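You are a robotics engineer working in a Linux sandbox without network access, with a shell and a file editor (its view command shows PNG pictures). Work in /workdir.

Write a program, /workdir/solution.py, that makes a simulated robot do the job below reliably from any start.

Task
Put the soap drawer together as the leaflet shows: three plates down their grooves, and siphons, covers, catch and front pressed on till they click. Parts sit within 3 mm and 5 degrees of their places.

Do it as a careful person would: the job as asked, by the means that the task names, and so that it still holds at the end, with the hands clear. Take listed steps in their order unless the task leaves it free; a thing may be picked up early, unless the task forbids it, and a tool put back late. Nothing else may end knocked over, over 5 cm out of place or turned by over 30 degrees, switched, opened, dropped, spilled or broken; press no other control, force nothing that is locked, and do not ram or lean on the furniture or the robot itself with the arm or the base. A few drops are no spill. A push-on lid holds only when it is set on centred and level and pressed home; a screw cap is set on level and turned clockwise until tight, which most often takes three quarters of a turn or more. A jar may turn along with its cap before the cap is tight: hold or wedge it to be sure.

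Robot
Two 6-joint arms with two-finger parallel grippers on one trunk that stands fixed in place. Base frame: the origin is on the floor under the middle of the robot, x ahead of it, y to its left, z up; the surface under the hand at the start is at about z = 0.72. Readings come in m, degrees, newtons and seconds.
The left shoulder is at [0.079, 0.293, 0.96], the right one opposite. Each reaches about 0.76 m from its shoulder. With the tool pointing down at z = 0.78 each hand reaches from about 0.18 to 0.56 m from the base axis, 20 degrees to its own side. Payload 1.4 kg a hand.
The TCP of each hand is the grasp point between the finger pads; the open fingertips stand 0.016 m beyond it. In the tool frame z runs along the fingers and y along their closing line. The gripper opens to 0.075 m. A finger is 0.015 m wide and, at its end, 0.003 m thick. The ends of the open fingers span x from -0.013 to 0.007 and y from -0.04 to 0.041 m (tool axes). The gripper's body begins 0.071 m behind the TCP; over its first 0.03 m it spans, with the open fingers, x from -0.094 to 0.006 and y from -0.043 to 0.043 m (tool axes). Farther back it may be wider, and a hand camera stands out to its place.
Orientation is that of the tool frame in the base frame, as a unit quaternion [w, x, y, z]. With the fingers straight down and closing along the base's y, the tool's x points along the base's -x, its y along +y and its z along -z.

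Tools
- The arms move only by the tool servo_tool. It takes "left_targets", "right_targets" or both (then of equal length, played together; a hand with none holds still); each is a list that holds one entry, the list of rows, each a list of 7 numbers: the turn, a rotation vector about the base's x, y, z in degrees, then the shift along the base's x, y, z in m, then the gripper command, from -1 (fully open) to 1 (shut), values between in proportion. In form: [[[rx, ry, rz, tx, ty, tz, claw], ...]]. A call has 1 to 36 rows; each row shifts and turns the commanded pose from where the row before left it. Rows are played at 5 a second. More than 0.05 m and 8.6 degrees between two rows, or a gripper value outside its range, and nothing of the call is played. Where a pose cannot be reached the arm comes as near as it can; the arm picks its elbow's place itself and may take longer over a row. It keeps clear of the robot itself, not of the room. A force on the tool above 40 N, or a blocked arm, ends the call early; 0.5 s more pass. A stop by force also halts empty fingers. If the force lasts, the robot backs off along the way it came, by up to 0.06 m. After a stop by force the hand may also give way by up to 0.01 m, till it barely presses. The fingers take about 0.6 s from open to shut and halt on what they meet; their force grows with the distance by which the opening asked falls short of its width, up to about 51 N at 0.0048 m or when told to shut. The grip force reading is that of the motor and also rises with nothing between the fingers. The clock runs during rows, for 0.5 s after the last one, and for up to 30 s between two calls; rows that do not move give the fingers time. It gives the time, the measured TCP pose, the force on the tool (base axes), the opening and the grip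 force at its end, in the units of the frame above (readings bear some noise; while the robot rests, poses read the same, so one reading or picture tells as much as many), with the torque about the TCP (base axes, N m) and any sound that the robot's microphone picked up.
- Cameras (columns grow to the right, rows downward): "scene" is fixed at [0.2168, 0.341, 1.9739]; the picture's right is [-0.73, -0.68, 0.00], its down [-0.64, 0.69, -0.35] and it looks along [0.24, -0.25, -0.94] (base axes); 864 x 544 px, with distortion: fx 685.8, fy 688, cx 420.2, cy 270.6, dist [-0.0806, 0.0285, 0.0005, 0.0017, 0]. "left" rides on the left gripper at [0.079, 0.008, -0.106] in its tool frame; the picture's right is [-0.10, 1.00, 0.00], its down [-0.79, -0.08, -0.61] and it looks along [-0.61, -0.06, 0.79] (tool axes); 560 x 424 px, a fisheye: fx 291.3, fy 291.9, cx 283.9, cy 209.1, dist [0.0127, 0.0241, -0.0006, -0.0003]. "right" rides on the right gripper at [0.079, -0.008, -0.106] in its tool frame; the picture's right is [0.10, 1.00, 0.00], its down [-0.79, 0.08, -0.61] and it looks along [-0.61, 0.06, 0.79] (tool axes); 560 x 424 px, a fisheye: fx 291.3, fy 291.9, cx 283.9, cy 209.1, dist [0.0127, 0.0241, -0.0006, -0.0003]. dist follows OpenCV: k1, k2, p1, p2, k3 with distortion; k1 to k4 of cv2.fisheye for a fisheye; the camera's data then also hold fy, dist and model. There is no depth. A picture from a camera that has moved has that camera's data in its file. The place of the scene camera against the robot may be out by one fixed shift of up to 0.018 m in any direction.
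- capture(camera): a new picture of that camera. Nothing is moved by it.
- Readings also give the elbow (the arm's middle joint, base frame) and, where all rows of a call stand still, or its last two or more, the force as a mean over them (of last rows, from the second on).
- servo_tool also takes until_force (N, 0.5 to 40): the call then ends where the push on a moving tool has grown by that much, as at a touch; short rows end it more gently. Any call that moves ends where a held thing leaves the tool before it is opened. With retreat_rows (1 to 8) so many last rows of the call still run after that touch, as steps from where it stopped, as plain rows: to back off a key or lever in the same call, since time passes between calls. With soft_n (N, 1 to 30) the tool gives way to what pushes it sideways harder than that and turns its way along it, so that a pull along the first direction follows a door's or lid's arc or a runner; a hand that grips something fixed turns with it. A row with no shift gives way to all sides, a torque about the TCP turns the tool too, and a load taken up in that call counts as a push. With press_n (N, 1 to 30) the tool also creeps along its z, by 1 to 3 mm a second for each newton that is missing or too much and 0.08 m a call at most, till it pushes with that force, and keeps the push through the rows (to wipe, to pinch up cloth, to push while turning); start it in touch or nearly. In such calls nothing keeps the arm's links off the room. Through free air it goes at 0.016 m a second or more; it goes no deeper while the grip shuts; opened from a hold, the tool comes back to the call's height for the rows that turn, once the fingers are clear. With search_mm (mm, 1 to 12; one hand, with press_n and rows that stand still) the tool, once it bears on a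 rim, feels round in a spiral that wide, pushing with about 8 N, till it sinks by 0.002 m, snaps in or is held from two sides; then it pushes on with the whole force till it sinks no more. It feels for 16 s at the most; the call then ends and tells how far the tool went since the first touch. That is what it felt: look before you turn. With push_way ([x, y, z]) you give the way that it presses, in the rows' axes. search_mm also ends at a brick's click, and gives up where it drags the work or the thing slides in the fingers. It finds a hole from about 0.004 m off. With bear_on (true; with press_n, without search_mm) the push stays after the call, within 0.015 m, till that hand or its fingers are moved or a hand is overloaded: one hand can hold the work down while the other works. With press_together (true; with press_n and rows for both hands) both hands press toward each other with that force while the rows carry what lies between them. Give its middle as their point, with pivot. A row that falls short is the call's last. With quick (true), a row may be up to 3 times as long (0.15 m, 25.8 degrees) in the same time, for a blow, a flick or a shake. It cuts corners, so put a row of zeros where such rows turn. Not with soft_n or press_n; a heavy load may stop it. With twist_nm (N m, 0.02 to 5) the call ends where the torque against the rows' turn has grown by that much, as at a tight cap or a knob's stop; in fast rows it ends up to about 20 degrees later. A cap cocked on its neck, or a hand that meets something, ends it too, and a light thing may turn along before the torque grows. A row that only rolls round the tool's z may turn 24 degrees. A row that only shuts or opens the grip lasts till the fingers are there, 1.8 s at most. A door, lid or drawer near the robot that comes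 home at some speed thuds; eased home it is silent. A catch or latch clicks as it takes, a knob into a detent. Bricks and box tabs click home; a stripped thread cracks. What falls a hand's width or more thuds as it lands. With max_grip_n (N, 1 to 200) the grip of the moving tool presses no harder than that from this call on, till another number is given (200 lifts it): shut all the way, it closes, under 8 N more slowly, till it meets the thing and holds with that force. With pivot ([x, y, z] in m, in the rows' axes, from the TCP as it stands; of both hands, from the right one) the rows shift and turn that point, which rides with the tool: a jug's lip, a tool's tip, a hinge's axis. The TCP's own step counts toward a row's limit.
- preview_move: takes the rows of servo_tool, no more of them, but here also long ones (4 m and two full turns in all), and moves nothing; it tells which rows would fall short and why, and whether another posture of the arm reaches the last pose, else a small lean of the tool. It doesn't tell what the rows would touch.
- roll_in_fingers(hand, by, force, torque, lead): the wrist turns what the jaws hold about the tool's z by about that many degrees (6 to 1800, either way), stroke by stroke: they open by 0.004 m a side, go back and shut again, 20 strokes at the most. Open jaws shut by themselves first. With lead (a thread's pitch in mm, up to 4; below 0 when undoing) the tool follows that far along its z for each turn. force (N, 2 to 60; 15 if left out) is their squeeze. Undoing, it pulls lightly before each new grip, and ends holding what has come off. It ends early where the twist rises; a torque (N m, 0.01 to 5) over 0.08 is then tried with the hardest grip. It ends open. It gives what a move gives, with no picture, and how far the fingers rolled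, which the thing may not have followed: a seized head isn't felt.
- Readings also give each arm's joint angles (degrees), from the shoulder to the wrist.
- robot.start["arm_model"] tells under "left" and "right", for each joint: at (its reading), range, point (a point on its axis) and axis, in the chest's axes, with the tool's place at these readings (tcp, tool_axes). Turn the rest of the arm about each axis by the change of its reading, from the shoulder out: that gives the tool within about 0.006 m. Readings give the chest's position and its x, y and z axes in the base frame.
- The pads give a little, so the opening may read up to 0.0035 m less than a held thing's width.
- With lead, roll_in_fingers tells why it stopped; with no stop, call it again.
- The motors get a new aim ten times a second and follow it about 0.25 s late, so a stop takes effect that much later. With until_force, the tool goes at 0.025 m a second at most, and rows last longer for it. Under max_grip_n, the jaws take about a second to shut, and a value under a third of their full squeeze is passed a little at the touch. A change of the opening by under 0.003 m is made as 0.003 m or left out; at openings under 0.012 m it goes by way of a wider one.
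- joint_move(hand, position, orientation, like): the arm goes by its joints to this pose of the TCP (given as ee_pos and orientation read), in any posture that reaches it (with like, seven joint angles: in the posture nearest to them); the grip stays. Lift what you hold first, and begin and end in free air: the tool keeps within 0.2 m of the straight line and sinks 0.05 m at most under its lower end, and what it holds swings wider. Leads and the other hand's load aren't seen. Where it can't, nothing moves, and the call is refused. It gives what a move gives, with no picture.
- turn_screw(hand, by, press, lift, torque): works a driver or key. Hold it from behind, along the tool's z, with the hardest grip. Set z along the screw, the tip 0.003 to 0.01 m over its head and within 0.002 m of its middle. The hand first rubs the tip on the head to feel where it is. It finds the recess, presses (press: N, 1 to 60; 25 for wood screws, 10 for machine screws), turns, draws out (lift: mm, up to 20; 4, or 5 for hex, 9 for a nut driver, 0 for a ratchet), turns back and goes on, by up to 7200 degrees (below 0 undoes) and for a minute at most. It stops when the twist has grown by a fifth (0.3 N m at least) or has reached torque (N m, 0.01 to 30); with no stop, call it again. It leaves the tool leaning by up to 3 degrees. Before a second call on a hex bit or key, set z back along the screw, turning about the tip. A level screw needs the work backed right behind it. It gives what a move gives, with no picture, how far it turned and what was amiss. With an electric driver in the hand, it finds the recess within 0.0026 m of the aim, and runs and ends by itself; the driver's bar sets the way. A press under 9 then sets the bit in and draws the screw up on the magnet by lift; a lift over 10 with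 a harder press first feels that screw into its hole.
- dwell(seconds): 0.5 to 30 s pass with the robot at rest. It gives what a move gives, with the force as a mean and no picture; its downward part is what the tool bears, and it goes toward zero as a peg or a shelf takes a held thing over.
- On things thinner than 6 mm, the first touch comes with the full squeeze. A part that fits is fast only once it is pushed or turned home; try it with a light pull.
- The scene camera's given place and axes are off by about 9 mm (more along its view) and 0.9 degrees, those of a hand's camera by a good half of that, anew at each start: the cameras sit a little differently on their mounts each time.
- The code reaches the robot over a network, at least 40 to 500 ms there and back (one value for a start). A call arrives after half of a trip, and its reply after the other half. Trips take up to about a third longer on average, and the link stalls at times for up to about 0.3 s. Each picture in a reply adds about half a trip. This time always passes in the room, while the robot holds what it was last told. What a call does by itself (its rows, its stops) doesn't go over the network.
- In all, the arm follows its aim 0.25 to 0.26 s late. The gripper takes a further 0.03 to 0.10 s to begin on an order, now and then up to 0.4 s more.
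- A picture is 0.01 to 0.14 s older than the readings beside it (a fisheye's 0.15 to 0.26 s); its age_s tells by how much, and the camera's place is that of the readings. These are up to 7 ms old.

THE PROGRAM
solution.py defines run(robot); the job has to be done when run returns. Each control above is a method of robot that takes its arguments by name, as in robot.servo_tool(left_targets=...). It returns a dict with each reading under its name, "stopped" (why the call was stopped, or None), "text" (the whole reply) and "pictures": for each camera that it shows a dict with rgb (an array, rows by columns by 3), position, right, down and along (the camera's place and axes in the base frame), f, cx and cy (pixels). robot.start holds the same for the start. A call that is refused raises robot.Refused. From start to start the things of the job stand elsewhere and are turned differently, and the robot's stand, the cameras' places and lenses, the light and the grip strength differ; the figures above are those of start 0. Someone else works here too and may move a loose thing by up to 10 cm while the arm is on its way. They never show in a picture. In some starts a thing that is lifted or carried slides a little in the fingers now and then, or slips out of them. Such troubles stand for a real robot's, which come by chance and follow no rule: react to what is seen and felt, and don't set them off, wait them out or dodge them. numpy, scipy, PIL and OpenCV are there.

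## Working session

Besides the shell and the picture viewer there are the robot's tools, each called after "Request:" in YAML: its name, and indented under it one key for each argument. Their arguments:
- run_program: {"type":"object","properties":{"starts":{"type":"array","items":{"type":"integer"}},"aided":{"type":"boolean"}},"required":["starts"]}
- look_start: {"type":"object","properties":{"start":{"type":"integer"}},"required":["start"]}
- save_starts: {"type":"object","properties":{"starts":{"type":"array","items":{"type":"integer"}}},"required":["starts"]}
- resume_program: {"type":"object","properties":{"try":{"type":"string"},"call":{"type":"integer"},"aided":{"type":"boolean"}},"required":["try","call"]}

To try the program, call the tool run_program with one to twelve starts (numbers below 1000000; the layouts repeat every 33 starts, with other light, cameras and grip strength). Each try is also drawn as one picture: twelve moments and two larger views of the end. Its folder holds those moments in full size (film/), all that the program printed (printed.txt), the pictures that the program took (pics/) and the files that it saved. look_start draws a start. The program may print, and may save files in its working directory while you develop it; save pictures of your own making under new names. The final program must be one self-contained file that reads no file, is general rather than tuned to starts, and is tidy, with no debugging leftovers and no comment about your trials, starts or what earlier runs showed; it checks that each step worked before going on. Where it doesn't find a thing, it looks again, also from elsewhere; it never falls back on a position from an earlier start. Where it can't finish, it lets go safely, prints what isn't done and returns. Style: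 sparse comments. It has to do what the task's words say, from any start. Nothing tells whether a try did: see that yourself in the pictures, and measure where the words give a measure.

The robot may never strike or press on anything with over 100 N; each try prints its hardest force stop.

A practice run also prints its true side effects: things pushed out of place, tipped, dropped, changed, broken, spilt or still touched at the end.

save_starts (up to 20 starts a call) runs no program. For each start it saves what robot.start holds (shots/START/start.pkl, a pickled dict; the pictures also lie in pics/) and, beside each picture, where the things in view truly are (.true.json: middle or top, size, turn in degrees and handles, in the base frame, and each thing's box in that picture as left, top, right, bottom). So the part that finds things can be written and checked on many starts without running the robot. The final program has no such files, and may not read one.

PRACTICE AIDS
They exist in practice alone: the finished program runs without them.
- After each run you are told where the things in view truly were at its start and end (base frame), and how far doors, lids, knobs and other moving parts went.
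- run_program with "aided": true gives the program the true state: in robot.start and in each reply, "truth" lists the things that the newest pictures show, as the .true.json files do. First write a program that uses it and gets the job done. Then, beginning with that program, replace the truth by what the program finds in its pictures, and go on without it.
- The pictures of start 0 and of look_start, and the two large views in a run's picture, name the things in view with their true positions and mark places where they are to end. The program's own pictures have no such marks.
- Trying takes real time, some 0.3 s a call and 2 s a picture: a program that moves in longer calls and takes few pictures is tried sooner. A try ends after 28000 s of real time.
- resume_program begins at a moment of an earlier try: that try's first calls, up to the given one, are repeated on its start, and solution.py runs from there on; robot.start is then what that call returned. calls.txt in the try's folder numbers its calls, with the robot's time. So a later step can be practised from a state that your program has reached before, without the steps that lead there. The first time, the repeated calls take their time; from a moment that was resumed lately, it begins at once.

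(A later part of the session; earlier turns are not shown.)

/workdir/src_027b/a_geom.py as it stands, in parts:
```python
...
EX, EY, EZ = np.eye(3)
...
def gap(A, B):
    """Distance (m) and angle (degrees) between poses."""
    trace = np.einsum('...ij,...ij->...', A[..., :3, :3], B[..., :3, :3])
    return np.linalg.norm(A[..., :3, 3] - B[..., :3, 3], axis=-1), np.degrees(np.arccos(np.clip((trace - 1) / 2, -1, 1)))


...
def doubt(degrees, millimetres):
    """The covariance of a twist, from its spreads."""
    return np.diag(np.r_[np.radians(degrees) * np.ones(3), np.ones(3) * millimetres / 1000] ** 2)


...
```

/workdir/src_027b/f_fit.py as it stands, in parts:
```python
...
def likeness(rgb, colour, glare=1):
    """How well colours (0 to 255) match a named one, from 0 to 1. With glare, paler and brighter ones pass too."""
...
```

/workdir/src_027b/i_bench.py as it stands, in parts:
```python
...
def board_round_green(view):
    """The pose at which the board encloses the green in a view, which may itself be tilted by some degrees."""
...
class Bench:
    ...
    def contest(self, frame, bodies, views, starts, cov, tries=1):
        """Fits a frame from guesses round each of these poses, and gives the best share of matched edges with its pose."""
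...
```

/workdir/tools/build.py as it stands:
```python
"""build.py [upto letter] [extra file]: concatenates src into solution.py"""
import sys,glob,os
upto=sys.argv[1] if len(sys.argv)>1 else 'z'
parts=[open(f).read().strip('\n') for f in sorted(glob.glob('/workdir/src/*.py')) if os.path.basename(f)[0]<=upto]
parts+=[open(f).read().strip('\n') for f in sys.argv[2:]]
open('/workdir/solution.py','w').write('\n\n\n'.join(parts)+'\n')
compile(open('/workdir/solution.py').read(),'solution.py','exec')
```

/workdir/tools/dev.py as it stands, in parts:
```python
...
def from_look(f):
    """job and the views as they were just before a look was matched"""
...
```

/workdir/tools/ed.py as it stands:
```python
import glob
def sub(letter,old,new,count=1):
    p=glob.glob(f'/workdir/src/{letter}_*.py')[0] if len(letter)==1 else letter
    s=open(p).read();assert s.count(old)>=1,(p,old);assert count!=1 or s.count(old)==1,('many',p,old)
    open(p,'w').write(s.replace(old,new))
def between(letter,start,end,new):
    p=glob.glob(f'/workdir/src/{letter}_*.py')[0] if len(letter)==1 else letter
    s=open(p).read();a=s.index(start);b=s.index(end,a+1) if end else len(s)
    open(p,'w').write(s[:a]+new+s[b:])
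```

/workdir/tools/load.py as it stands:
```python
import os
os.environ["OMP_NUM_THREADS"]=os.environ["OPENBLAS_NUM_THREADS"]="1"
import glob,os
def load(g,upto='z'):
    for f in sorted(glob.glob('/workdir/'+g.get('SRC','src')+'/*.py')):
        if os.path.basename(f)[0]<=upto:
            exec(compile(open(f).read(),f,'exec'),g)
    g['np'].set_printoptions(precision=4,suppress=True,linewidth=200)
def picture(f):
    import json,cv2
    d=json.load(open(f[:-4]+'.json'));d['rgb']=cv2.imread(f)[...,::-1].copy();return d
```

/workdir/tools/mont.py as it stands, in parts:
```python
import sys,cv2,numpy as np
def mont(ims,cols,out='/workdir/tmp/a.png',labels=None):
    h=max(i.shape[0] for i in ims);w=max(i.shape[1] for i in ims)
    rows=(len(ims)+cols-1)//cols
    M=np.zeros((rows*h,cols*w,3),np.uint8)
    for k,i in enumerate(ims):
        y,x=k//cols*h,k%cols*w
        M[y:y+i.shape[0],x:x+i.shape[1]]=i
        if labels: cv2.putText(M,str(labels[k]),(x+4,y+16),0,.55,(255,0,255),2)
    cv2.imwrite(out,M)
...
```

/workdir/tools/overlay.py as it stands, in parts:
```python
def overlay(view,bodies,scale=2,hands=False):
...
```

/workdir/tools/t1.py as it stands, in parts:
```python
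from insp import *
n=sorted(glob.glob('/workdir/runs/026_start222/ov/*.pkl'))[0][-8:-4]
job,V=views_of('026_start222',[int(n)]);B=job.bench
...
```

```bash
cd /workdir && cat src/h_kit.py src/j_plan.py; cat tools/ovt.py; cat exp/dbg.py
```

```text
TABLE, BOARD_TOP, RIM = 0.72, 0.728, 0.048
TAKING, LEAVING = 0.016, 0.008
TILTS = np.arange(-180, 180, 7.5)
Grasp = namedtuple('Grasp', 'pose width cost')


def opening_for(width, spare=TAKING):
    return np.minimum(width + spare, WIDE)


def poses_round(axis, point, depth):
    """Poses of the tool that close along an axis on a point, which lies so far beyond the TCP (mm)."""
    z = np.tile(rot(axis, TILTS) @ (EX if axis[2] else -EZ), (2, 1))
    y = np.repeat([axis, -axis], len(TILTS), axis=0)
    return pose(np.stack([np.cross(y, z), y, z], -1), np.array(point) / 1000) @ pose(p=-EZ * depth / 1000)


class Kind:
    """A shape with its grasps, the ways that it can lie, and the heights (mm) at which it enters its seat and may be let go.

    A pinch is an axis to close along, a point (mm), the width there (mm) and a cost.
    A skim is a pinch of a plate that lies flat, in which the fingertips end before they reach its far face.
    A twin is an axis and its height (mm), a half turn about which leaves the shape looking much the same.
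    """

    def __init__(self, shape, pinches, rests, travel, engaged, spins=1, twins=(), skims=()):
        self.shape, self.travel, self.engaged = shape, travel / 1000, engaged / 1000
        self.spins = pose(rot(EZ, np.arange(spins) * 180 / spins))
        self.twins = [pose(rot(axis, 180), 2 * EZ * height / 1000) for axis, height in twins]
        self.rests = [rot(axis, tilt) for axis, tilts in rests for tilt in tilts]
        sets = [(poses_round(axis, point, depth), width / 1000, cost + extra)
                for axis, point, width, cost in pinches for depth, extra in ((5, 0), (8, 0.2), (11.5, 1))]
        for (axis, point, width, cost), R, short in itertools.product(skims, self.rests, (0.2, 0.8, 1.4)):
            grasps = poses_round(axis, point, 14)
            grasps = grasps[grasps[:, :3, 2] @ R[2] < -0.85]
            rise = (shape.corners @ R[2]).min() + short / 1000 - (apply(grasps, FINGERS[0].corners) @ R[2]).min(1)
            sets.append((pose(p=np.outer(rise, R[2])) @ grasps, width / 1000, cost + 6 * short))
        found = [(T, width, cost) for grasps, width, cost in sets for T in grasps[self.admits(grasps, width)]]
        self.grasps = Grasp(*map(np.array, zip(*found)))

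    def admits(self, grasps, width):
        """In which grasps nothing of the part but the pinched faces touches the hand."""
        local = apply(inv(grasps), self.shape.points[::len(self.shape.points) // 700 + 1])
        beside = np.abs(local[..., 1]) - width / 2
        blade = local * [1, 0, 1] + EY * 0.003
        in_blade = FINGERS[0].distance(blade.reshape(-1, 3)).reshape(beside.shape) < 0.0015
        in_palm = PALM.distance(local.reshape(-1, 3)).reshape(beside.shape) < 0.005
        return ~((in_blade & (beside > 0.0004) & (beside < 0.025)) | in_palm).any(1)

    def grasp(self, index):
        return Grasp(*(field[index] for field in self.grasps))

    def like(self, grasp, reach):
        distance, angle = gap(self.grasps.pose, grasp.pose)
        return (distance < reach) & (angle < 20)

    def discourage(self, grasp):
        self.grasps.cost[self.like(grasp, 0.003)] += 0.7


class Part(Body):
    def __init__(self, name, kind, colour, seat=(0, 0, 0), shape=None):
        super().__init__(name, shape or kind.shape, colour)
        self.kind, self.seat = kind, pose(p=np.array(seat) / 1000)
        self.snaps, self.clicked, self.grip_cost = kind.shape is not PLATE, False, 0


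def make_drawer():
    return Part('drawer', Kind(DRAWER, [(EY, (x, -37, 39), 58, 0) for x in (-15, -8, -1)], [(EY, (0,))], 0, 0), 'white')


def make_parts():
    """The parts in the leaflet's order, each with its place in the drawer (mm)."""
    plate = Kind(PLATE, [(EY, (0, 0, 57), 27.6, 0), (EX, (0, 0, 56), 5, 0.2)]
                 + [(EX, (0, y, z), 3.2, 0.5) for y in (-30, 30) for z in (8, 38)],
                 [(EY, (-89, 89))], 45, 12, skims=[(EY, (0, 0, 55), 27.6, 2), (EZ, (0, -30, 22), 44, 4), (EZ, (0, 30, 22), 44, 4)])
    siphon = Kind(SIPHON, [(EY, (0, 0, z), 17, 0) for z in (9, 20, 50)],
                  [(EY, (0, 82, 102, 180))], 30.5, 14, 12, [(EY, 28.5), (EY, 34.2)])
    cover = Kind(COVER, [(EY, (-1.5, 0, 20), 26, 0), (EX, (-1.5, 0, 20), 5, 0.2)]
                 + [(EY, (x, 0, 8), 55, 0.5) for x in (-32, 32)] + [(EZ, (x, 0, 7.4), 3.3, 0.8) for x in (-41, 39)],
                 [(EY, (0, 160, -160)), (EX, (132, -132))], 16.5, 0, twins=[(EZ, 0)])
    catch = Kind(CATCH, [(EY, (x, 0, z), 18.9, abs(x) / 10) for x in (-3, 0, 3) for z in (7, 13, 20)]
                 + [(EY, (-2, 0, 24), 18.9, 0.4), (EX, (0, 0, 16), 14.9, 0.3), (EX, (0, 0, 7), 14.9, 0.3)],
                 [(EY, (0, 90, 140, -90)), (EX, (90, -90))], 14, 4)
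    front = Kind(FRONT, [(EX, (0, 0, 60), 10, 0)] + [(EX, (0, y, z), 10, 2) for y in (-67, 67) for z in (20, 38, 56)]
                 + [(EZ, (x, y, 34), 68, 2 + abs(y) / 60) for x in (-3, 0, 3) for y in (-62, -30, 0, 30, 62)],
                 [(EY, (0, 90, -105, -90))], 50, 20)
    return [Part('orange lint comb', plate, 'orange', (GROOVES[2], 27.5, 3), COMB),
            Part('grey divider', plate, 'grey', (GROOVES[1], 27.5, 3)),
            Part('blue liquid gate', plate, 'blue', (GROOVES[0], 27.5, 3), GATE),
            Part('back siphon', siphon, 'blue', (POSTS[1], -37, 7)),
            Part('front siphon', siphon, 'blue', (POSTS[0], -37, 7)),
            Part('yellow cover', cover, 'yellow', (POSTS[1] - 20, -37, 42)),
            Part('pink cover', cover, 'pink', (POSTS[0] - 20, -37, 42)),
            Part('red catch', catch, 'red', (106, 27, 36)),
            Part('teal front', front, 'teal', (-108.5, 0, 0))]
BACK = pose(p=(0, 0, -0.035))
HALF_BACK = pose(p=(0, 0, -0.014))
Step = namedtuple('Step', 'arm grasp place')


def clearance(points, room, obstacles, floor=TABLE):
    """For each set of points, the least distance to the obstacles beyond the room that each point needs."""
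    flat = points.reshape(-1, 3)
    least = np.minimum(flat[:, 2] - floor, 0.09)
    for body in obstacles:
        corners = apply(body.T, body.shape.corners)
        near = np.flatnonzero(flat[:, 2] < corners[:, 2].max() + least)
        for k in (1, 0):
            near = near[(flat[near, k] > corners[:, k].min() - least[near]) & (flat[near, k] < corners[:, k].max() + least[near])]
        if len(near):
            least[near] = np.minimum(least[near], body.distance(flat[near]))
    return (least.reshape(points.shape[:-1]) - room).min(-1)


def cheapest(cost, most):
    return np.argsort(cost)[:min(most, np.isfinite(cost).sum())]


def strain(room):
    return np.where(room > 2, 14 / (np.maximum(room, 2) + 1), np.inf)


def tightness(clear):
    return np.where(clear > 0, 0.002 / (np.maximum(clear, 0) + 0.0012), np.inf)


class Planner:
    """Chooses grasps, hand-overs, viewpoints and ways through free air."""

    def __init__(self, bench):
        self.bench = bench
        self.random = np.random.default_rng(0)

    def obstacles(self, without=None):
        bench = self.bench
        standing = [thing for thing in bench.things() if not {without, *bench.arms} & set(thing.chain())]
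        return standing + bench.stand + [bench.slab, *bench.surroundings, *bench.fixtures] * (bench.board.local is not None)

    def rival(self, arm):
        return arm.other.bodies() + self.bench.borne_by(arm.other) + [Body('berth', BERTH, None, arm.other.T)]

    def free(self, arm, tools, obstacles, loaded=True, floor=TABLE):
        """The clearance of the hand, its load and the forearm at each of these poses."""
        points, room = arm.points(arm.width)
        for thing in self.bench.borne_by(arm) * loaded:
            some = thing.shape.points[::len(thing.shape.points) // 120 + 1]
            points, room = np.vstack([points, apply(inv(arm.T) @ thing.T, some)]), np.r_[room, np.full(len(some), 0.002)]
        return np.minimum(clearance(apply(tools, points), room, obstacles, floor),
                          clearance(arm.forearm(tools), 0.045, obstacles))

    def way(self, arm, goal):
        """Waypoints to a pose that keep clear of everything, or None."""
        start, obstacles = arm.T, self.obstacles() + self.rival(arm)
        options = [[]]
        for rise in (0.04, 0.09, 0.15):
            first, last = (shifted(T, EZ * rise - EX * rise * (T[0, 3] > 0.45) / 2) for T in (start, goal))
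            options += [[first], [last], [first, last]]
        middle = (arm.solve(start)[0] + arm.solve(goal)[0]) / 2
        for spread in np.linspace(5, 30, 40):
            via = arm.kin.forward(middle + self.random.normal(0, spread, 6))
            options += [[via], [shifted(start, EZ * 0.04), via, shifted(goal, EZ * 0.04)]]
        ends = self.free(arm, np.array([start, goal]), obstacles)
        best, best_margin = None, -0.012
        for option in options:
            stops = np.array([start, *option, goal])
            q, room, _ = arm.solve(stops)
            if room[1:-1].min(initial=1) <= 0:
                continue
            tools = arm.kin.forward(np.vstack([np.linspace(a, b, int(np.abs(b - a).max() / 2) + 4) for a, b in zip(q, q[1:])]))
            tools = goal @ inv(tools[-1]) @ tools
            distance, angle = gap(tools[1:], tools[:-1])
            gone = np.r_[0, np.cumsum(distance + angle / 1000)]
            wanted = np.minimum(0.02, np.minimum(ends[0] + 0.25 * gone, ends[1] + 0.25 * (gone[-1] - gone)) - 0.002)
            clear = self.free(arm, tools, obstacles)
            margin = (clear - wanted).min()
            if margin > best_margin and clear.min() > min(0.004, ends.min() - 0.002):
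                best, best_margin = stops[1:], margin
                if margin > 0:
                    break
        return best

    def vantages(self, arm, points, distance, across=None, lowest=0, avoid=()):
        """Poses from which the hand's camera sees these points, if it can at right angles to another line of sight."""
        uniform, count, target = self.random.uniform, 20000, points.mean(0)
        R = rot(EZ, uniform(-180, 180, count)) @ rot(EY, uniform(0, 80, count)) @ rot(EZ, uniform(-180, 180, count)) @ DOWN
        sights = unit(np.c_[uniform(-0.65, 0.65, count), uniform(-0.5, -0.2, count), np.ones(count)])
        ways, ranges = np.einsum('nij,nj->ni', R @ arm.camera[:3, :3], sights), distance * uniform(1, 2, count)
        tools = pose(R, target - ways * ranges[:, None] - R @ arm.camera[:3, 3])
        q, room, _ = arm.solve(tools)
        cost = (2 * ranges / distance + strain(room - 3) + np.abs(q - arm.solve(arm.T)[0]).max(1) / 120
                + 3 * np.abs(ways[:, 2] + 0.72) + np.abs(sights[:, 0]))
        cost[(tools[:, 0, 3] < 0.2) | (tools[:, 2, 3] < lowest)] = np.inf
        if across is not None:
            cost += 3 * (unit(ways[:, :2]) @ unit(across[:2])) ** 2
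        index = []
        for some in np.array_split(cheapest(cost, count), 20):
            if len(some) and len(index) < 80:
                apart = self.free(arm, tools[some], [*self.rival(arm), *avoid])
                cost[some] += 60 * np.maximum(0, 0.035 - apart)
                index += list(some[(apart > 0.012) & (self.free(arm, tools[some], self.obstacles()) > 0.02)])[:80]
        blocking = self.obstacles() + arm.other.bodies() + [body for body in avoid if body.shape is not BERTH]
        for k in index:
            eye = apply(tools[k], arm.camera[:3, 3])
            bodies = [body for body in blocking if body.distance(points).max() > 0.002] + arm.hand(Frame(tools[k]), arm.width)
            cost[k] += 8 * np.any([body.hit(eye, points - eye) < 0.98 for body in bodies], 0).mean()
        return tools[index][cheapest(cost[index], 4)]

    def rate(self, arm, part, place, grasps, rise, spare=TAKING, slack=0.0, care=1.0):
        """For each grasp of a part at a place, its cost and the best of the part's equal poses there."""
        places = place @ part.kind.spins
        tools = places[:, None] @ grasps.pose
        play = np.min([arm.solve(T)[1] for T in (tools, shifted(tools, EZ * rise), tools @ BACK)], 0)
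        cost = strain(play + 2000 * slack * (part.parent is arm))
        obstacles, opening = self.obstacles(part), opening_for(grasps.width, spare)
        for move, width in ((np.eye(4), opening), (np.eye(4), grasps.width), (HALF_BACK, opening), (BACK, opening)):
            spin, index = np.nonzero(np.isfinite(cost))
            if len(index):
                points, room = arm.points(width[index])
                clear = clearance(apply(tools[spin, index] @ move, points), care * (room - slack), obstacles)
                cost[spin, index] += tightness(clear) / 2
        middle, index = apply(place, part.shape.middle), np.isfinite(cost)
        sights = apply(tools[index], arm.camera[:3, 3]) - middle
        cost[index] += np.any([body.hit(middle, sights) < 1 for body in obstacles], 0) + np.maximum(0, 1 - 2 * unit(sights)[:, 2])
        shown = np.abs(unit(sights) @ place[:3, :3]) @ unit(1 / (part.shape.high - part.shape.low))
        cost[index] += 8 * np.maximum(0, 0.6 - shown)
        return cost, tools, places

    def picks(self, arm, part):
        grasps = part.kind.grasps
        costs, _, places = zip(*(self.rate(arm, part, part.T, grasps, 0.03, *margins)
                                 for margins in ((TAKING,), (LEAVING, 0.0015), (LEAVING, 0.0025, 0.25))))
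        cost = np.min([cost + 5 * k for k, cost in enumerate(costs)], 0)
        return cost.min(0) + grasps.cost, places[0][cost.argmin(0)]

    def opening(self, arm, part, grasp):
        """How far the fingers can open round a part."""
        openings = opening_for(grasp.width, np.linspace(TAKING, LEAVING, 5))
        points, room = arm.points(openings)
        clear = clearance(apply(part.T @ grasp.pose, points), room, self.obstacles(part))
        return openings[np.minimum(clear, 0.001).argmax()]

    def lean(self, arm, tools):
        """The sine of the angle by which the wrist stands beside the fingertips."""
        return np.linalg.norm(unit(arm.solve(tools)[2][..., 2, :] - tools[..., :3, 3])[..., :2], axis=-1)

    def insertions(self, arm, part, grasps, slack=0.0, pressing=False):
        """For each grasp, the cost of seating a part with it, or of setting it on for another grasp to press."""
        costs, spots = [], []
        for height in {0, 0 if pressing else part.kind.engaged}:
            place = shifted(self.bench.drawer.T @ part.seat, EZ * height)
            rise = 0 if pressing else part.kind.travel + 0.02 - height
            cost, tools, places = self.rate(arm, part, place, grasps, rise, LEAVING, slack)
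            costs.append(cost + (12 if pressing else 4) * self.lean(arm, tools) ** 2 + (height > 0))
            spots.append(places)
        cost = np.vstack(costs)
        return cost.min(0) + 3 * grasps.cost, np.vstack(spots)[cost.argmin(0)]

    def workplaces(self):
        """Places for the drawer on the table before the board, where both hands reach it upright, the best first."""
        bench, uniform = self.bench, self.random.uniform
        edge = apply(bench.board.T, SLAB.corners)[:, 0].min()
        x, y, yaw = edge - uniform(0.09, 0.135, 400), uniform(-0.1, 0.15, 400), uniform(70, 110, 400)
        places = pose(rot(EZ, yaw), np.c_[x, y, np.full(400, TABLE)])
        outline = np.vstack([DRAWER.points[::12], apply(bench.parts[-1].seat, FRONT.points[::12])])
        clear = clearance(apply(places, outline), 0.01, self.obstacles(bench.drawer), floor=0)
        cost = 10 * (np.abs(x - 0.32) + np.abs(y)) + np.abs(yaw - 90) / 100 + 2 * tightness(clear)
        return places[np.argsort(cost)[:min(5, np.isfinite(cost).sum())]]

    def parking(self, part):
        """A place on the board where a held part can be put down as it is gripped, or else as low as the hand allows."""
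        arm, count, uniform = part.parent, 1500, self.random.uniform
        for rests in (part.kind.rests, LEANS):
            R = rot(EZ, uniform(0, 360, count)) @ self.random.choice(rests, count)
            heights = -(R[:, 2] @ (part.shape.corners - part.shape.middle).T).min(1)
            middles = apply(self.bench.board.T, np.c_[uniform(-0.1, 0, count), uniform(-0.25, 0.25, count), heights])
            places = pose(R, middles - R @ part.shape.middle)
            tools = shifted(places, EZ * 0.008) @ inv(part.local)
            cost = strain(arm.solve(shifted(tools, EZ * 0.03))[1]) + tightness(self.free(arm, tools, self.obstacles()))
            if np.isfinite(cost.min()):
                return places[(cost + 200 * heights).argmin()]
        raise Trouble(f'there is no room to put the {part.name} down')

    def removal(self, thing, places):
        """The steps that pick a thing up and put it down at the first of these places that allows it."""
        picks = {arm: self.picks(arm, thing)[0] for arm in self.bench.arms}
        for place in places:
            costs = {arm: cost + self.rate(arm, thing, place, thing.kind.grasps, 0.04)[0][0] for arm, cost in picks.items()}
            arm = min(costs, key=lambda arm: costs[arm].min())
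            if np.isfinite(costs[arm].min()):
                return [Step(arm, thing.kind.grasp(costs[arm].argmin()), T) for T in (thing.T, place)]
        raise Trouble(f'no way was found to move the {thing.name}')

    def apart(self, giver, given, taken):
        """The clearance between the hands for one grasp of the giver and many of the taker."""
        taker, clear = giver.other, []
        there, letting, taking = np.eye(4), opening_for(given.width), opening_for(taken.width)
        for given_move, given_width, taken_move, taken_width in (
                (there, given.width, HALF_BACK, taking), (there, given.width, there, taking),
                (there, given.width, there, taken.width),
                (there, letting, there, taken.width), (HALF_BACK, letting, there, taken.width)):
            points, room = taker.points(taken_width)
            hand = giver.hand(Frame(given.pose @ given_move), given_width) + [Body('berth', BERTH, None, given.pose @ given_move)]
            clear.append(clearance(apply(taken.pose @ taken_move, points), 1.5 * room, hand, -1))
        return np.min(clear, 0)

    def meeting(self, giver, part, given, taken):
        """Where both hands can hold the part by these grasps, with the cost of that place."""
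        count, taker = 6000, giver.other
        R = Rotation.random(count, self.random).as_matrix()
        middles = self.random.uniform([0.36, -0.15, 0.78], [0.54, 0.15, 0.92], (count, 3))
        places = pose(R, middles - R @ part.shape.middle)
        cost = 8 * (middles[:, 2] - 0.78) + 10 * np.maximum(0, 0.46 - middles[:, 0])
        for arm, grasp in ((giver, given), (taker, taken)):
            for move in (np.eye(4), BACK @ BACK):
                index = np.flatnonzero(np.isfinite(cost))
                cost[index] += strain(arm.solve(places[index] @ grasp.pose @ move)[1] - 4) / 2
        index = cheapest(cost, 200)
        for arm, grasp in ((giver, given), (taker, taken)):
            if len(index):
                index = index[self.free(arm, places[index] @ grasp.pose, self.obstacles(part), loaded=False) > 0.025]
        for k in index:
            clear = clearance(apply(places[k], part.shape.points[::5]), 0.025, self.obstacles(part))
            limbs = taker.limbs(places[k] @ taken.pose)
            if clear > 0 and self.free(giver, places[k] @ given.pose, limbs, loaded=False) > 0.03:
                return cost[k], places[k]
        return np.inf, None

    def onward(self, part, giver, given, ends, relays=0):
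        """The cheapest hand-overs from one grasp to the part's seat, as their cost and their steps."""
        taker, grasps = giver.other, part.kind.grasps
        cost = (grasps.cost + self.random.uniform(0, 1, len(grasps.cost)) if relays else ends[taker][0]).copy()
        cost[grasps.pose[:, :3, 2] @ given.pose[:3, 2] > 0.5] = np.inf
        index = cheapest(cost, 300)
        best = np.inf, []
        if len(index):
            clear = self.apart(giver, given, part.kind.grasp(index))
            cost[index] += 2 * tightness(clear) + 900 * np.maximum(0, 0.006 - clear)
            found = 0
            for k in sorted(index[np.isfinite(cost[index])], key=lambda k: cost[k])[:20]:
                taken = part.kind.grasp(k)
                extra, place = self.meeting(giver, part, given, taken)
                if place is not None:
                    insertion = Step(taker, taken, ends[taker][1][k])
                    rest, steps = self.onward(part, taker, taken, ends) if relays else (0, [insertion])
                    best = min(best, (4 + cost[k] + extra + rest, [Step(taker, taken, place)] + steps), key=lambda b: b[0])
                    found += np.isfinite(rest)
                    if found > 2:
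                        break
        return best

    def plan(self, part):
        """Steps that bring a part to its seat: its pick if it lies, any hand-overs, and last the insertion."""
        ends = {arm: self.insertions(arm, part, part.kind.grasps) for arm in self.bench.arms}
        plans, starts = [], []
        if part.parent:
            arm, grasp = part.parent, Grasp(inv(part.local), part.parent.width, part.grip_cost)
            cost, places = self.insertions(arm, part, Grasp(*(np.array([field]) for field in grasp)), slack=0.002)
            plans.append((cost[0] - 3, [Step(arm, grasp, places[0])]))
            starts.append((0, arm, grasp, []))
        else:
            for arm in self.bench.arms:
                cost, places = self.picks(arm, part)
                k = (cost + ends[arm][0]).argmin()
                plans.append((cost[k] + ends[arm][0][k], [Step(arm, part.kind.grasp(k), P[k]) for P in (places, ends[arm][1])]))
                for _ in range(14):
                    k = cost.argmin()
                    if np.isfinite(cost[k]):
                        grasp = part.kind.grasp(k)
                        starts.append((cost[k], arm, grasp, [Step(arm, grasp, places[k])]))
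                        cost[part.kind.like(grasp, 0.008)] = np.inf
        least = min(cost.min() for cost, _ in ends.values())
        for relays in (0, 1):
            for cost, arm, grasp, steps in sorted(starts, key=lambda s: s[0])[:28 - 22 * relays]:
                if cost + least + 6 * (relays + 1) < min(plan[0] for plan in plans):
                    rest, more = self.onward(part, arm, grasp, ends, relays)
                    plans.append((cost + rest, steps + more))
        cost, steps = min(plans, key=lambda plan: plan[0])
        return steps if np.isfinite(cost) else []
"""ovt.py runs: board, drawer and parts from the overlook pictures"""
from dev import *
ims=[]
_c=Bench.contest
def c(s,f,*a,**k):
    r=_c(s,f,*a,**k);print(f'{f.name}:{r[0]:.2f}',end=' ');return r
Bench.contest=c
for d in sorted(glob.glob('/workdir/runs/'+sys.argv[1])):
    D=pickle.load(open(d+'/ovl.pkl','rb'));job=Job(Fake(D['state']));B=job.bench;n=d.split('start')[-1]
    for a,cam in zip(job.arms,D['cams']): a.camera=cam
    job.link.call=lambda *a,**k:D['state']
    t=time.time();print(n,end=' ');B.find_board();print(fmt(B.board.T),f'{time.time()-t:.1f}s')
    V,G=B.look(*job.arms);print([shares(G,v) for v in V])
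    [(B.locate(job.drawer,[v]),setattr(job.drawer,'local',None)) for v in V]
    print(B.locate(job.drawer,V),fmt(inv(B.board.T)@job.drawer.T),f'{time.time()-t:.1f}s')
    print(' '.join(p.name[:2]+(':%.0f,%.0f,%.0f'%tuple(apply(inv(B.board.T),p.middle)*1e3) if B.locate(p,V) else ':NONE') for p in B.parts),f'{time.time()-t:.1f}s')
    ims+=[overlay(v,[B.board]+B.things())[:500] for v in V]
small(ims,2,None)
import pickle,os,time,sys
np.set_printoptions(precision=1,suppress=True,linewidth=200)
def overlay(view,bodies,scale=2,hands=False):
    im=cv2.resize((255*np.clip(view.rgb[...,::-1]/255,0,1)**.7).astype(np.uint8),None,fx=scale,fy=scale,interpolation=cv2.INTER_CUBIC)
    for b in list(bodies)+(view.robot if hands else []):
        e=Edges(view,b,list(bodies)+view.robot,most=3000)
        if not len(e.index): continue
        if b.colour: e.search(2);r=e.residuals()[0];p=apply(b.T,b.shape.points[e.index]);W=e.weight
        else: p=apply(b.T,b.shape.points[e.index]);r=W=np.zeros(len(p))
        for uv,w,m in zip(view.project(p),W,r):
            cv2.circle(im,tuple(((uv+.5)*scale*16-8).astype(int)),8,(0,255,255) if not b.colour else (0,255,0) if w>.12 and abs(m)<1.2 else (255,0,255),-1,cv2.LINE_AA,4)
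    return im
N=[0];PICS={};T0=time.time()
def fmt(T): return f'{T[:3,3]*1e3} {np.degrees(log_rot(T[:3,:3]))}'
def say(*a): print(f'[{N[0]}|{time.time()-T0:.0f}]',*a)
_call=Link.call
def call(self,tool,**k):
    N[0]+=1
    r=_call(self,tool,**k)
    if tool=='capture': PICS.update(r['pictures'])
    extra=[l for l in r['text'].split('\n') if not l.startswith(('stops so far','clock','left_','right_','chest','left joints','right joints'))] if tool!='capture' else []
    if extra: say(tool,extra)
    return r
Link.call=call
_look=Bench.look
def look(self,*arms,**k):
    os.makedirs('ov',exist_ok=True)
    before=[a.T for a in arms];t=time.process_time()
    _settle=self.settle
    def settle(arms,views,at=None):
        robot,self.link.robot=self.link.robot,None;del self.settle
        state=self.link.state;self.link.state={k:v for k,v in state.items() if k!='pictures'}
        try:
            D=dict(n=N[0],at=at and at.name,board=self.board.local,arms={a.name:dict(local=a.local,cov=a.cov,camera=a.camera,gain=a.gain,error=a.error,error_cov=a.error_cov,seen_at=a.seen_at,order=a.order,opening=a.opening) for a in self.arms},state=self.link.state,
              things={b.name:(b.local,b.cov,b.parent and b.parent.name) for b in self.things()},looking=[a.name for a in arms],pics={a.name:dict(PICS[a.name],rgb=cv2.imencode('.png',np.asarray(PICS[a.name]['rgb']))[1]) for a in arms},clicked={p.name:p.clicked for p in self.parts})
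            pickle.dump(D,open(f'ov/{N[0]:04d}.pkl','wb'))
        finally: self.link.robot=robot;self.link.state=state
        try: return _settle(arms,views,at)
        finally:
            for a,v in zip(arms,views): cv2.imwrite(f'ov/{N[0]:04d}_{a.name}.jpg',overlay(v,[self.board]+self.things()))
    self.settle=settle
    views,groups=_look(self,*arms,**k)
    for a,v,b in zip(arms,views,before):
        d=twist_between(b,a.T)
        say('look',a.name,'moved',d[3:]*1e3,np.degrees(d[:3]),' '.join(f'{e.body.name.split()[-1][:4]}:{m.share:.2f}/{m.due}' for e in groups if e.view is v for m in [match([e])] if m.due>15 and e.body.colour!='wood'),[p.name for p in self.parts if p.astray] or '',f'{time.process_time()-t:.1f}s')
    return views,groups
Bench.look=look
LOG=open('log.txt','w')
def say(*a): print(f'[{N[0]}|{time.time()-T0:.0f}]',*a,file=LOG,flush=True)
def traced(cls,name,show=None):
    f=getattr(cls,name)
    def g(self,*a,**k):
        if not show: say('>',name,*[x.name for x in a if hasattr(x,'name')])
        r=f(self,*a,**k)
        if show: say(name,show(self,r,*a,**k))
        return r
    setattr(cls,name,g)
for n in ('find','inspect','pick','hand_over','insert','press','rest','press_anew','move_drawer','put_down','recover'): traced(Job,n)
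def gtxt(s): 
    T=s.place@s.grasp.pose
    return f"{s.arm.name} w{s.grasp.width*1e3:.0f} at{s.grasp.pose[:3,3]*1e3} z{(T[:3,2]).round(2).tolist()} xz{T[2,0]:.2f} room{s.arm.solve(T)[1]:.0f}"
traced(Planner,'plan',lambda s,r,*a: r and ' | '.join(gtxt(x) for x in r))
traced(Planner,'removal',lambda s,r,*a: ' | '.join(gtxt(x) for x in r)+fmt(r[1].place))
traced(Job,'offset',lambda s,r,p,*a: fmt(inv(s.seat(p))@p.T)+' drawer '+fmt(s.drawer.T)+(f' F{p.parent.force} grip {fmt(p.local)}' if p.parent in s.arms else ''))
traced(Job,'sink',lambda s,r,*a: r)
traced(Bench,'contest',lambda s,r,t,*a: f'{t.name} {r[0]:.2f} '+(str(twist_between(t.local,r[1])*[57,57,57,1e3,1e3,1e3]) if t.local is not None else ''))
traced(Bench,'locate',lambda s,r,t,v: f'{t.name} {r and fmt(t.T)}')
traced(Job,'assemble',lambda s,r,p: 'DONE '+p.name+f' clicked {p.clicked} t={s.link.state["clock"]:.0f}')
def _init(self,*a): Exception.__init__(self,*a);say('TROUBLE',*a)
Trouble.__init__=_init
traced(Bench,'find_board',lambda s,r: fmt(s.board.T)+str([a.gain*100 for a in s.arms]))
traced(Arm,'calibrate',lambda s,r: f'{s.name} {r}')
traced(Arm,'push',lambda s,r,read,f: f'{f} F{s.force} ')
traced(Arm,'set_opening',lambda s,r,o: f'{s.name} {o*1e3:.1f} -> {s.width*1e3:.1f}')
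```

```bash
cd /workdir && ls runs | sed 's/_start.*//' | sort | uniq -c | tail -20; ls runs/*/ovl.pkl | wc -l; cat tools/dev.py; grep -h -E "contest board" runs/02[67]_*/log.txt | awk '{print $4}' | tr '\n' ' '
```

```text
      1 004
      1 005
      1 006
      1 007
      6 008
      1 009
      2 010
      2 011
      1 012
      8 013
      8 014
     10 015
      1 016
     10 017
     10 018
     10 019
     10 020
      6 025
     10 026
      6 027
6
import os,sys,json,glob,pickle,time; sys.path.insert(0,'/workdir/tools')
from load import *; load(globals()); from mont import *
exec(open('/workdir/tools/overlay.py').read())
class Fake:
    class Refused(Exception): pass
    def __init__(s,start): s.start=start
def from_survey(d):
    D=pickle.load(open(d+'/survey.pkl','rb'));job=Job(Fake(D['start']));B=job.bench
    B.board.local=D['board'];B.drawer.local=D['drawer'];V=[];S=[*FINGERS,PALM,CAMERA,LIMB]
    for x in D['views']:
        v=View.__new__(View);v.__dict__.update(x);v.rgb=v.rgb.astype(np.float32)*np.float32([1.03,1,.98] if '008_' in d else 1);v.robot=[Body('r',S[i],None,T) for i,T in x['robot']];V.append(v)
    return job,V
def from_look(f):
    """job and the views as they were just before a look was matched"""
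    D=pickle.load(open(f,'rb'));d=f.split('/ov/')[0]
    n0=d.rsplit('start',1)[1];own=os.path.exists(f'{d}/pics/000_left.png');base=d if own else f'/workdir/shots/{n0}' if os.path.exists(f'/workdir/shots/{n0}') else '/workdir/shots/0'
    st=dict(D['state'],pictures={c:picture(sorted(glob.glob(f'{base}/pics/*{c}.png'))[0]) for c in ('left','right')})
    job=Job(Fake(st));B=job.bench;B.board.local=D['board'];names={b.name:b for b in [B.drawer,*B.parts,*B.arms]}
    for a in job.arms: a.__dict__.update(D['arms'][a.name])
    for n,(l,c,p) in D['things'].items(): b=names[n];b.local,b.cov,b.parent=l,c,names.get(p)
    V=[]
    for n in D['looking']:
        fs=[x for x in glob.glob(f'{d}/pics/*_{n}.png')];a=names[n];want=np.array(D['state'].get('pos_'+n,[0,0,0]))
        num=lambda x:int(x.split('/')[-1].split('_')[0])
        if 'pics' in D: pic=D['pics'][n];pic=dict(pic,rgb=cv2.imdecode(pic['rgb'],1))
        else: pic=picture(min(fs,key=lambda x:abs(num(x)-D['n'])))
        job.link.picture=lambda c:pic
        V.append(a.view())
    return job,[names[n] for n in D['looking']],V
def fmt(T): return f'{(T[:3,3]*1e3).round(1)} {np.degrees(log_rot(T[:3,:3])).round(1)}'
_Kind=Kind;_kinds={}
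def Kind(shape,*a,**k):
    if id(shape) not in _kinds: _kinds[id(shape)]=_Kind(shape,*a,**k)
    return _kinds[id(shape)]
def shares(G,v): return ' '.join(f'{e.body.name.split()[-1][:4]}:{m.share:.2f}/{m.due}' for e in G if e.view is v for m in [match([e])] if m.due>15)
def small(ims,cols,L): mont([cv2.resize(i,None,fx=1560/cols/i.shape[1],fy=1560/cols/i.shape[1],interpolation=cv2.INTER_AREA) for i in ims],cols,labels=L)
0.66 0.64 0.82 0.81 0.54 0.52 0.78 0.76 0.68 0.90 0.62 0.56 0.64 0.83 0.51 0.29 0.57 0.38 0.78 0.77 0.74 0.77 0.76 0.65 0.82 0.58 0.86 0.69 0.76 0.85 0.58 0.52 
```

```bash
cd /workdir/tools && cat > fb.py <<'EOF'
"""fb.py runs: the board contest on the first high look, with few and many tries"""
from dev import *
for d in sorted(glob.glob('/workdir/runs/'+sys.argv[1])):
    f=sorted(glob.glob(d+'/ov/*.pkl'))[0]
    job,arms,V=from_look(f);B=job.bench;out=[]
    for a in job.arms: a.local=a.read
    for v in V:
        s=board_round_green(v);r=[]
        for cov,tries in ((doubt(1.5,8),1),(doubt(1.5,8),8),(doubt(2.5,12),8)):
            t=time.time();r.append(B.contest(B.board,[B.board],[v],[s],cov,tries))
        out.append(' '.join(f'{x[0]:.2f}' for x in r)+' d=%.0f/%.1f'%(gap(r[0][1],r[1][1])[0]*1e3,gap(r[0][1],r[1][1])[1])+f' {time.time()-t:.1f}s')
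    print(d.split('/')[-1],' | '.join(out),flush=True)
EOF
OMP_NUM_THREADS=1 python3 fb.py '02[67]_*'
```

```text
026_start10267 0.63 0.65 0.64 d=0/0.0 0.2s | 0.63 0.64 0.65 d=0/0.0 0.2s
026_start113 0.79 0.80 0.79 d=0/0.0 0.2s | 0.74 0.76 0.76 d=0/0.0 0.2s
026_start132 0.51 0.54 0.53 d=0/0.0 0.2s | 0.54 0.56 0.54 d=0/0.0 0.2s
026_start200 0.76 0.76 0.76 d=0/0.0 0.3s | 0.69 0.71 0.71 d=0/0.0 0.3s
026_start204 0.71 0.74 0.72 d=0/0.0 0.3s | 0.86 0.88 0.88 d=0/0.0 0.2s
026_start206 0.56 0.57 0.57 d=0/0.0 0.2s | 0.46 0.46 0.48 d=0/0.0 0.2s
026_start217 0.58 0.58 0.57 d=0/0.0 0.2s | 0.83 0.84 0.84 d=0/0.0 0.2s
026_start222 0.52 0.52 0.52 d=0/0.0 0.2s | 0.20 0.27 0.26 d=0/0.0 0.2s
026_start240 0.51 0.52 0.51 d=0/0.0 0.2s | 0.49 0.54 0.51 d=0/0.0 0.2s
026_start60272 0.74 0.75 0.75 d=0/0.0 0.2s | 0.77 0.78 0.78 d=0/0.0 0.2s
027_start301 0.75 0.76 0.77 d=0/0.0 0.2s | 0.72 0.74 0.74 d=0/0.0 0.2s
027_start302 0.75 0.75 0.76 d=0/0.0 0.2s | 0.67 0.67 0.66 d=0/0.0 0.2s
027_start303 0.83 0.84 0.84 d=0/0.0 0.2s | 0.56 0.57 0.58 d=0/0.0 0.2s
027_start304 0.81 0.81 0.81 d=0/0.0 0.2s | 0.72 0.74 0.75 d=0/0.0 0.2s
027_start305 0.73 0.73 0.73 d=0/0.0 0.2s | 0.79 0.80 0.80 d=0/0.0 0.2s
027_start306 0.63 0.63 0.64 d=0/0.0 0.2s | 0.60 0.60 0.61 d=0/0.0 0.2s
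```

```bash
cd /workdir && head -40 runs/026_start222/log.txt | cut -c1-220
```

```text
[2|6] set_opening left 25.0 -> 24.8
[5|10] set_opening left 75.0 -> 75.0
[7|12] calibrate left True
[9|16] set_opening right 25.0 -> 25.3
[12|20] set_opening right 75.0 -> 75.0
[14|22] calibrate right True
[14|22] set_opening left 75.0 -> 75.0
[15|25] set_opening right 75.0 -> 75.0
[21|35] contest board 0.51 
[21|36] contest board 0.29 
[21|36] find_board [635.9 -53.5 728. ] [0.  0.  0.2][array([ 90.7, 100. , 120.6]), array([ 92.8, 100. , 125.6])]
[21|36] > find
[21|36] set_opening left 75.0 -> 75.0
[22|39] set_opening right 75.0 -> 75.0
[26|45] contest right 0.32 [ 0.3  0.2 -0.7  0.5  1.   1.5]
[26|45] look left moved [-0.1 -0.8  0.1] [ 0.1 -0.1 -0.3] boar:0.53/222  0.7s
[26|45] look right moved [-3.8  1.3  1.7] [ 0.8  0.1 -0.6] boar:0.21/198  0.7s
[26|46] contest drawer 0.72 
[26|46] locate drawer [583.3 -55.  727. ] [-0.1 -1.2  0.4]
[26|46] locate orange lint comb [ 622.  -258.7  722.9] [-0.2 -0.6  0.1]
[26|46] locate grey divider [ 565.7 -316.8  727.4] [ 0.6 -0.1 -0.3]
[26|47] locate blue liquid gate [ 564.8 -203.8  728.2] [ 0.4 -0.1  0.3]
[26|47] locate back siphon [705.4 182.2 738.2] [ 81.7  50.2 -93.2]
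[26|47] locate front siphon [427.7 298.  728.3] [-38.7  75.8  44.7]
[26|48] locate yellow cover [525.3 168.6 723.8] [ 0.1 -2.9  0.3]
[26|49] locate pink cover [525.8  79.8 725.2] [-1.4 -1.3  0.4]
[26|49] locate red catch [519.4 239.3 730.5] [-1.8 -1.8 59.1]
[26|50] locate teal front [ 464.  -263.1  741.6] [119.4 -26.3 110.9]
[26|50] > rest left
[27|58] > rest right
[31|72] look left moved [-4.1  0.7 -2.1] [0.6 0.2 0.5] boar:0.63/162 draw:0.73/377 comb:0.69/121 divi:0.95/21 gate:0.90/121 siph:0.97/39 cove:0.64/339 cove:0.76/250 catc:0.37/156 fron:0.56/16  0.4s
[34|77] look left moved [-0.8  0.5  0.4] [-0.4  0.3 -0.6] boar:0.63/134 draw:0.92/481 siph:0.95/128 siph:0.96/149 cove:0.88/233 cove:0.64/293 catc:0.51/162  0.3s
[37|83] look left moved [-1.7 -2.2  1.7] [ 0.2  0.  -0. ] boar:0.75/109 draw:0.84/262 siph:0.92/111 cove:0.90/316 cove:0.64/293 catc:0.34/144  0.3s
[37|83] > rest left
[41|97] look right moved [1.7 3.1 5. ] [ 0.3  1.2 -1. ] boar:0.63/130 draw:0.85/622 gate:0.32/31 siph:0.81/111 cove:0.73/86 fron:0.59/507  0.4s
[44|102] look right moved [ 2.2 -0.4  3. ] [1.1 0.3 0.7] boar:0.68/95 draw:0.72/542 comb:0.68/262 divi:0.49/114 gate:0.88/117 fron:0.71/388  0.3s
[47|112] contest right 0.67 [ 0.   0.1 -0.   0.2 -0.1 -0.1]
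[47|113] look right moved [ 5.5  2.1 -1.3] [0.7 1.3 0.8] boar:0.48/123 draw:0.60/356 comb:0.89/92 divi:0.50/32 gate:0.81/83 siph:0.82/83 cove:0.84/50 fron:0.81/327  2.2s
[47|113] > rest right
[48|121] > move_drawer
```

```bash
cd /workdir/tools && cat > fb2.py <<'EOF'
from dev import *
f=sorted(glob.glob('/workdir/runs/026_start222/ov/*.pkl'))[0]
job,arms,V=from_look(f);B=job.bench
for a in job.arms: a.local=a.read
v=V[1];s=board_round_green(v);B.board.local=s
a=overlay(v,[B.board],1)
r=B.contest(B.board,[B.board],[v],[s],doubt(1.5,8),8);B.board.local=r[1]
b=overlay(v,[B.board],1)
g=np.uint8(255*likeness(v.rgb,'green'))[...,None].repeat(3,2)
raw=np.uint8(np.clip(v.rgb[...,::-1],0,255))
cv2.imwrite('/workdir/tmp/a.png',cv2.resize(np.vstack([np.hstack([a,b]),np.hstack([g,raw])]),None,fx=1.4,fy=1.4))
EOF
OMP_NUM_THREADS=1 python3 fb2.py
```

```text
(no output)
```

View /workdir/tmp/a.png

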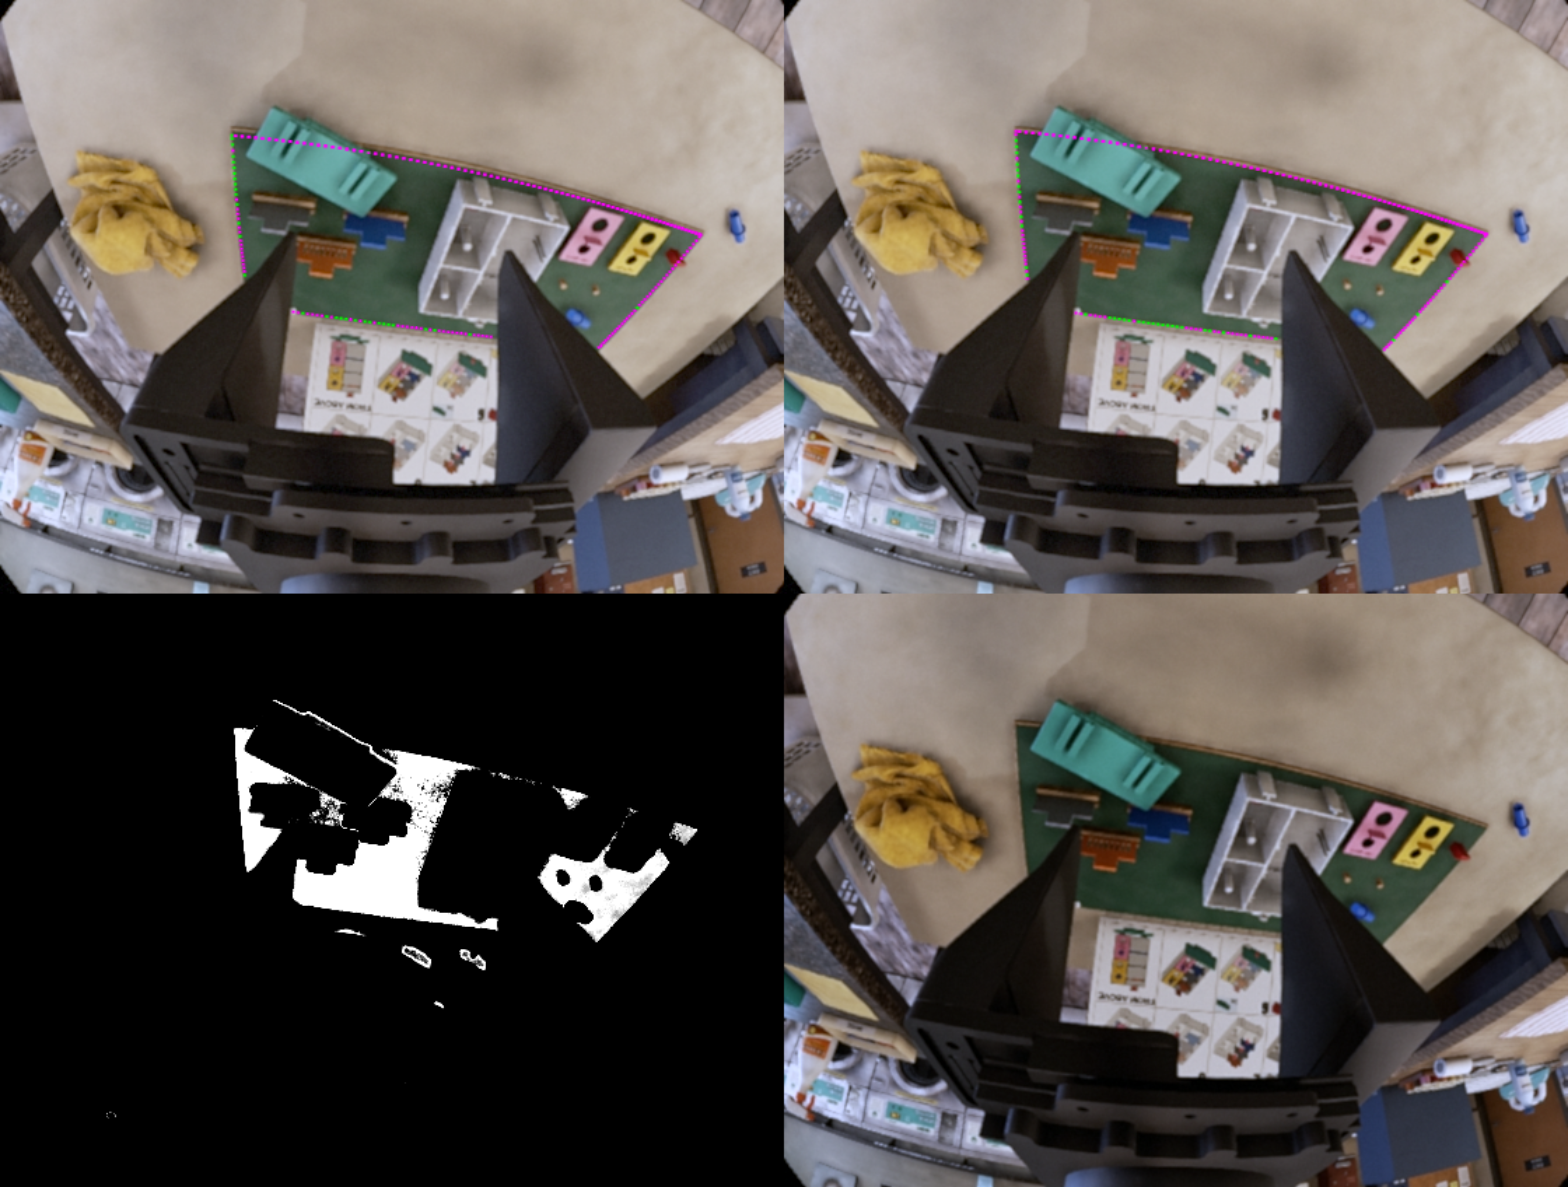

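```bash
cd /workdir && awk 'length>130{print FILENAME": "FNR": "length}' src/*.py; python3 tools/build.py z exp/dbg.py && cd tools && (time OMP_NUM_THREADS=1 python3 smoke.py 2>&1 | tail -5) && OMP_NUM_THREADS=1 python3 dry.py 31 9 2>&1 | tail -25 | cut -c1-200
```

```text
src/h_kit.py: 76: 131
[('drawer', 0), ('orange', 0), ('grey d', 0), ('blue l', 0), ('back s', 1), ('front ', 0), ('yellow', 1), ('pink c', 2), ('red ca', 0), ('teal f', 0)]
The soap drawer is put together.
252 calls 57 s
31 dra:r58/23 com:r28/23 r28/23 div:r28/8 r28/8 gat:r28/8 r28/8 sip:r17/38 l17/56 l17/15 sip:l17/20 l17/68 cov:l5/8 l5/8 cov:l5/8 l5/8 cat:l15/0 l15/0 fro:r68/17 l10/61 l10/8 dra:r58/23 | 1803 rows 20
9 dra:r58/23 com:r28/30 r28/30 div:r28/8 r28/8 gat:r28/23 r28/23 sip:r17/41 l17/81 r17/51 r17/15 sip:l17/29 l17/53 cov:l5/8 l5/8 cov:l5/30 l5/30 cat:l19/45 r19/58 r19/0 fro:r10/8 r10/8 dra:r58/23 | 19
real	0m59.781s
user	0m57.984s
sys	0m1.788s
```

```bash
cd /workdir/tools && PYTHONPATH=. python3 - <<'EOF'
from ed import *
sub('h',"""                 [(EY, (-89, 89))], 45, 12, skims=[(EY, (0, 0, 55), 27.6, 2), (EZ, (0, -30, 22), 44, 4), (EZ, (0, 30, 22), 44, 4)])""",
"""                 [(EY, (-89, 89))], 45, 12, skims=[(EY, (0, 0, 55), 27.6, 2)] + [(EZ, (0, y, 22), 44, 4) for y in (-30, 30)])""")
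EOF
cd .. && python3 tools/build.py z exp/dbg.py && rm -rf src_027b && cp -r src src_028 && cd tools && OMP_NUM_THREADS=1 python3 smoke.py 2>&1 | tail -3; ls /workdir/runs | sed 's/.*start//' | sort -n | uniq | tr '\n' ' '; ls /workdir/shots | sort -n | tr '\n' ' '; df -h /workdir | tail -1
```

```text
[('drawer', 0), ('orange', 0), ('grey d', 0), ('blue l', 0), ('back s', 1), ('front ', 0), ('yellow', 1), ('pink c', 2), ('red ca', 0), ('teal f', 0)]
The soap drawer is put together.
252 calls 62 s
0 1 2 3 4 5 6 7 8 9 10 11 12 13 14 15 16 17 18 19 20 21 22 23 24 25 26 27 28 29 30 31 32 34 35 36 37 42 43 44 46 50 55 62 63 64 65 67 68 69 75 77 88 103 104 105 106 109 112 113 115 123 132 200 204 206 211 217 222 240 301 302 303 304 305 306 10267 60272 0 1 2 3 4 5 6 7 8 9 10 11 12 13 14 15 16 17 18 19 20 21 22 23 24 25 26 27 28 29 30 31 32 113 132 200 201 202 203 204 205 206 207 208 209 210 211 212 213 214 215 216 217 218 219 220 221 222 223 224 225 226 227 228 229 230 231 232 233 234 235 236 237 238 239 240 241 242 243 244 245 246 247 248 249 250 251 252 253 254 255 256 257 1273 2274 3275 4276 5277 10267 20268 30269 40270 50271 60272 100258 200259 300260 400261 500262 600263 700264 800265 900266 /dev/vda        252G   12G   70G  15% /
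```

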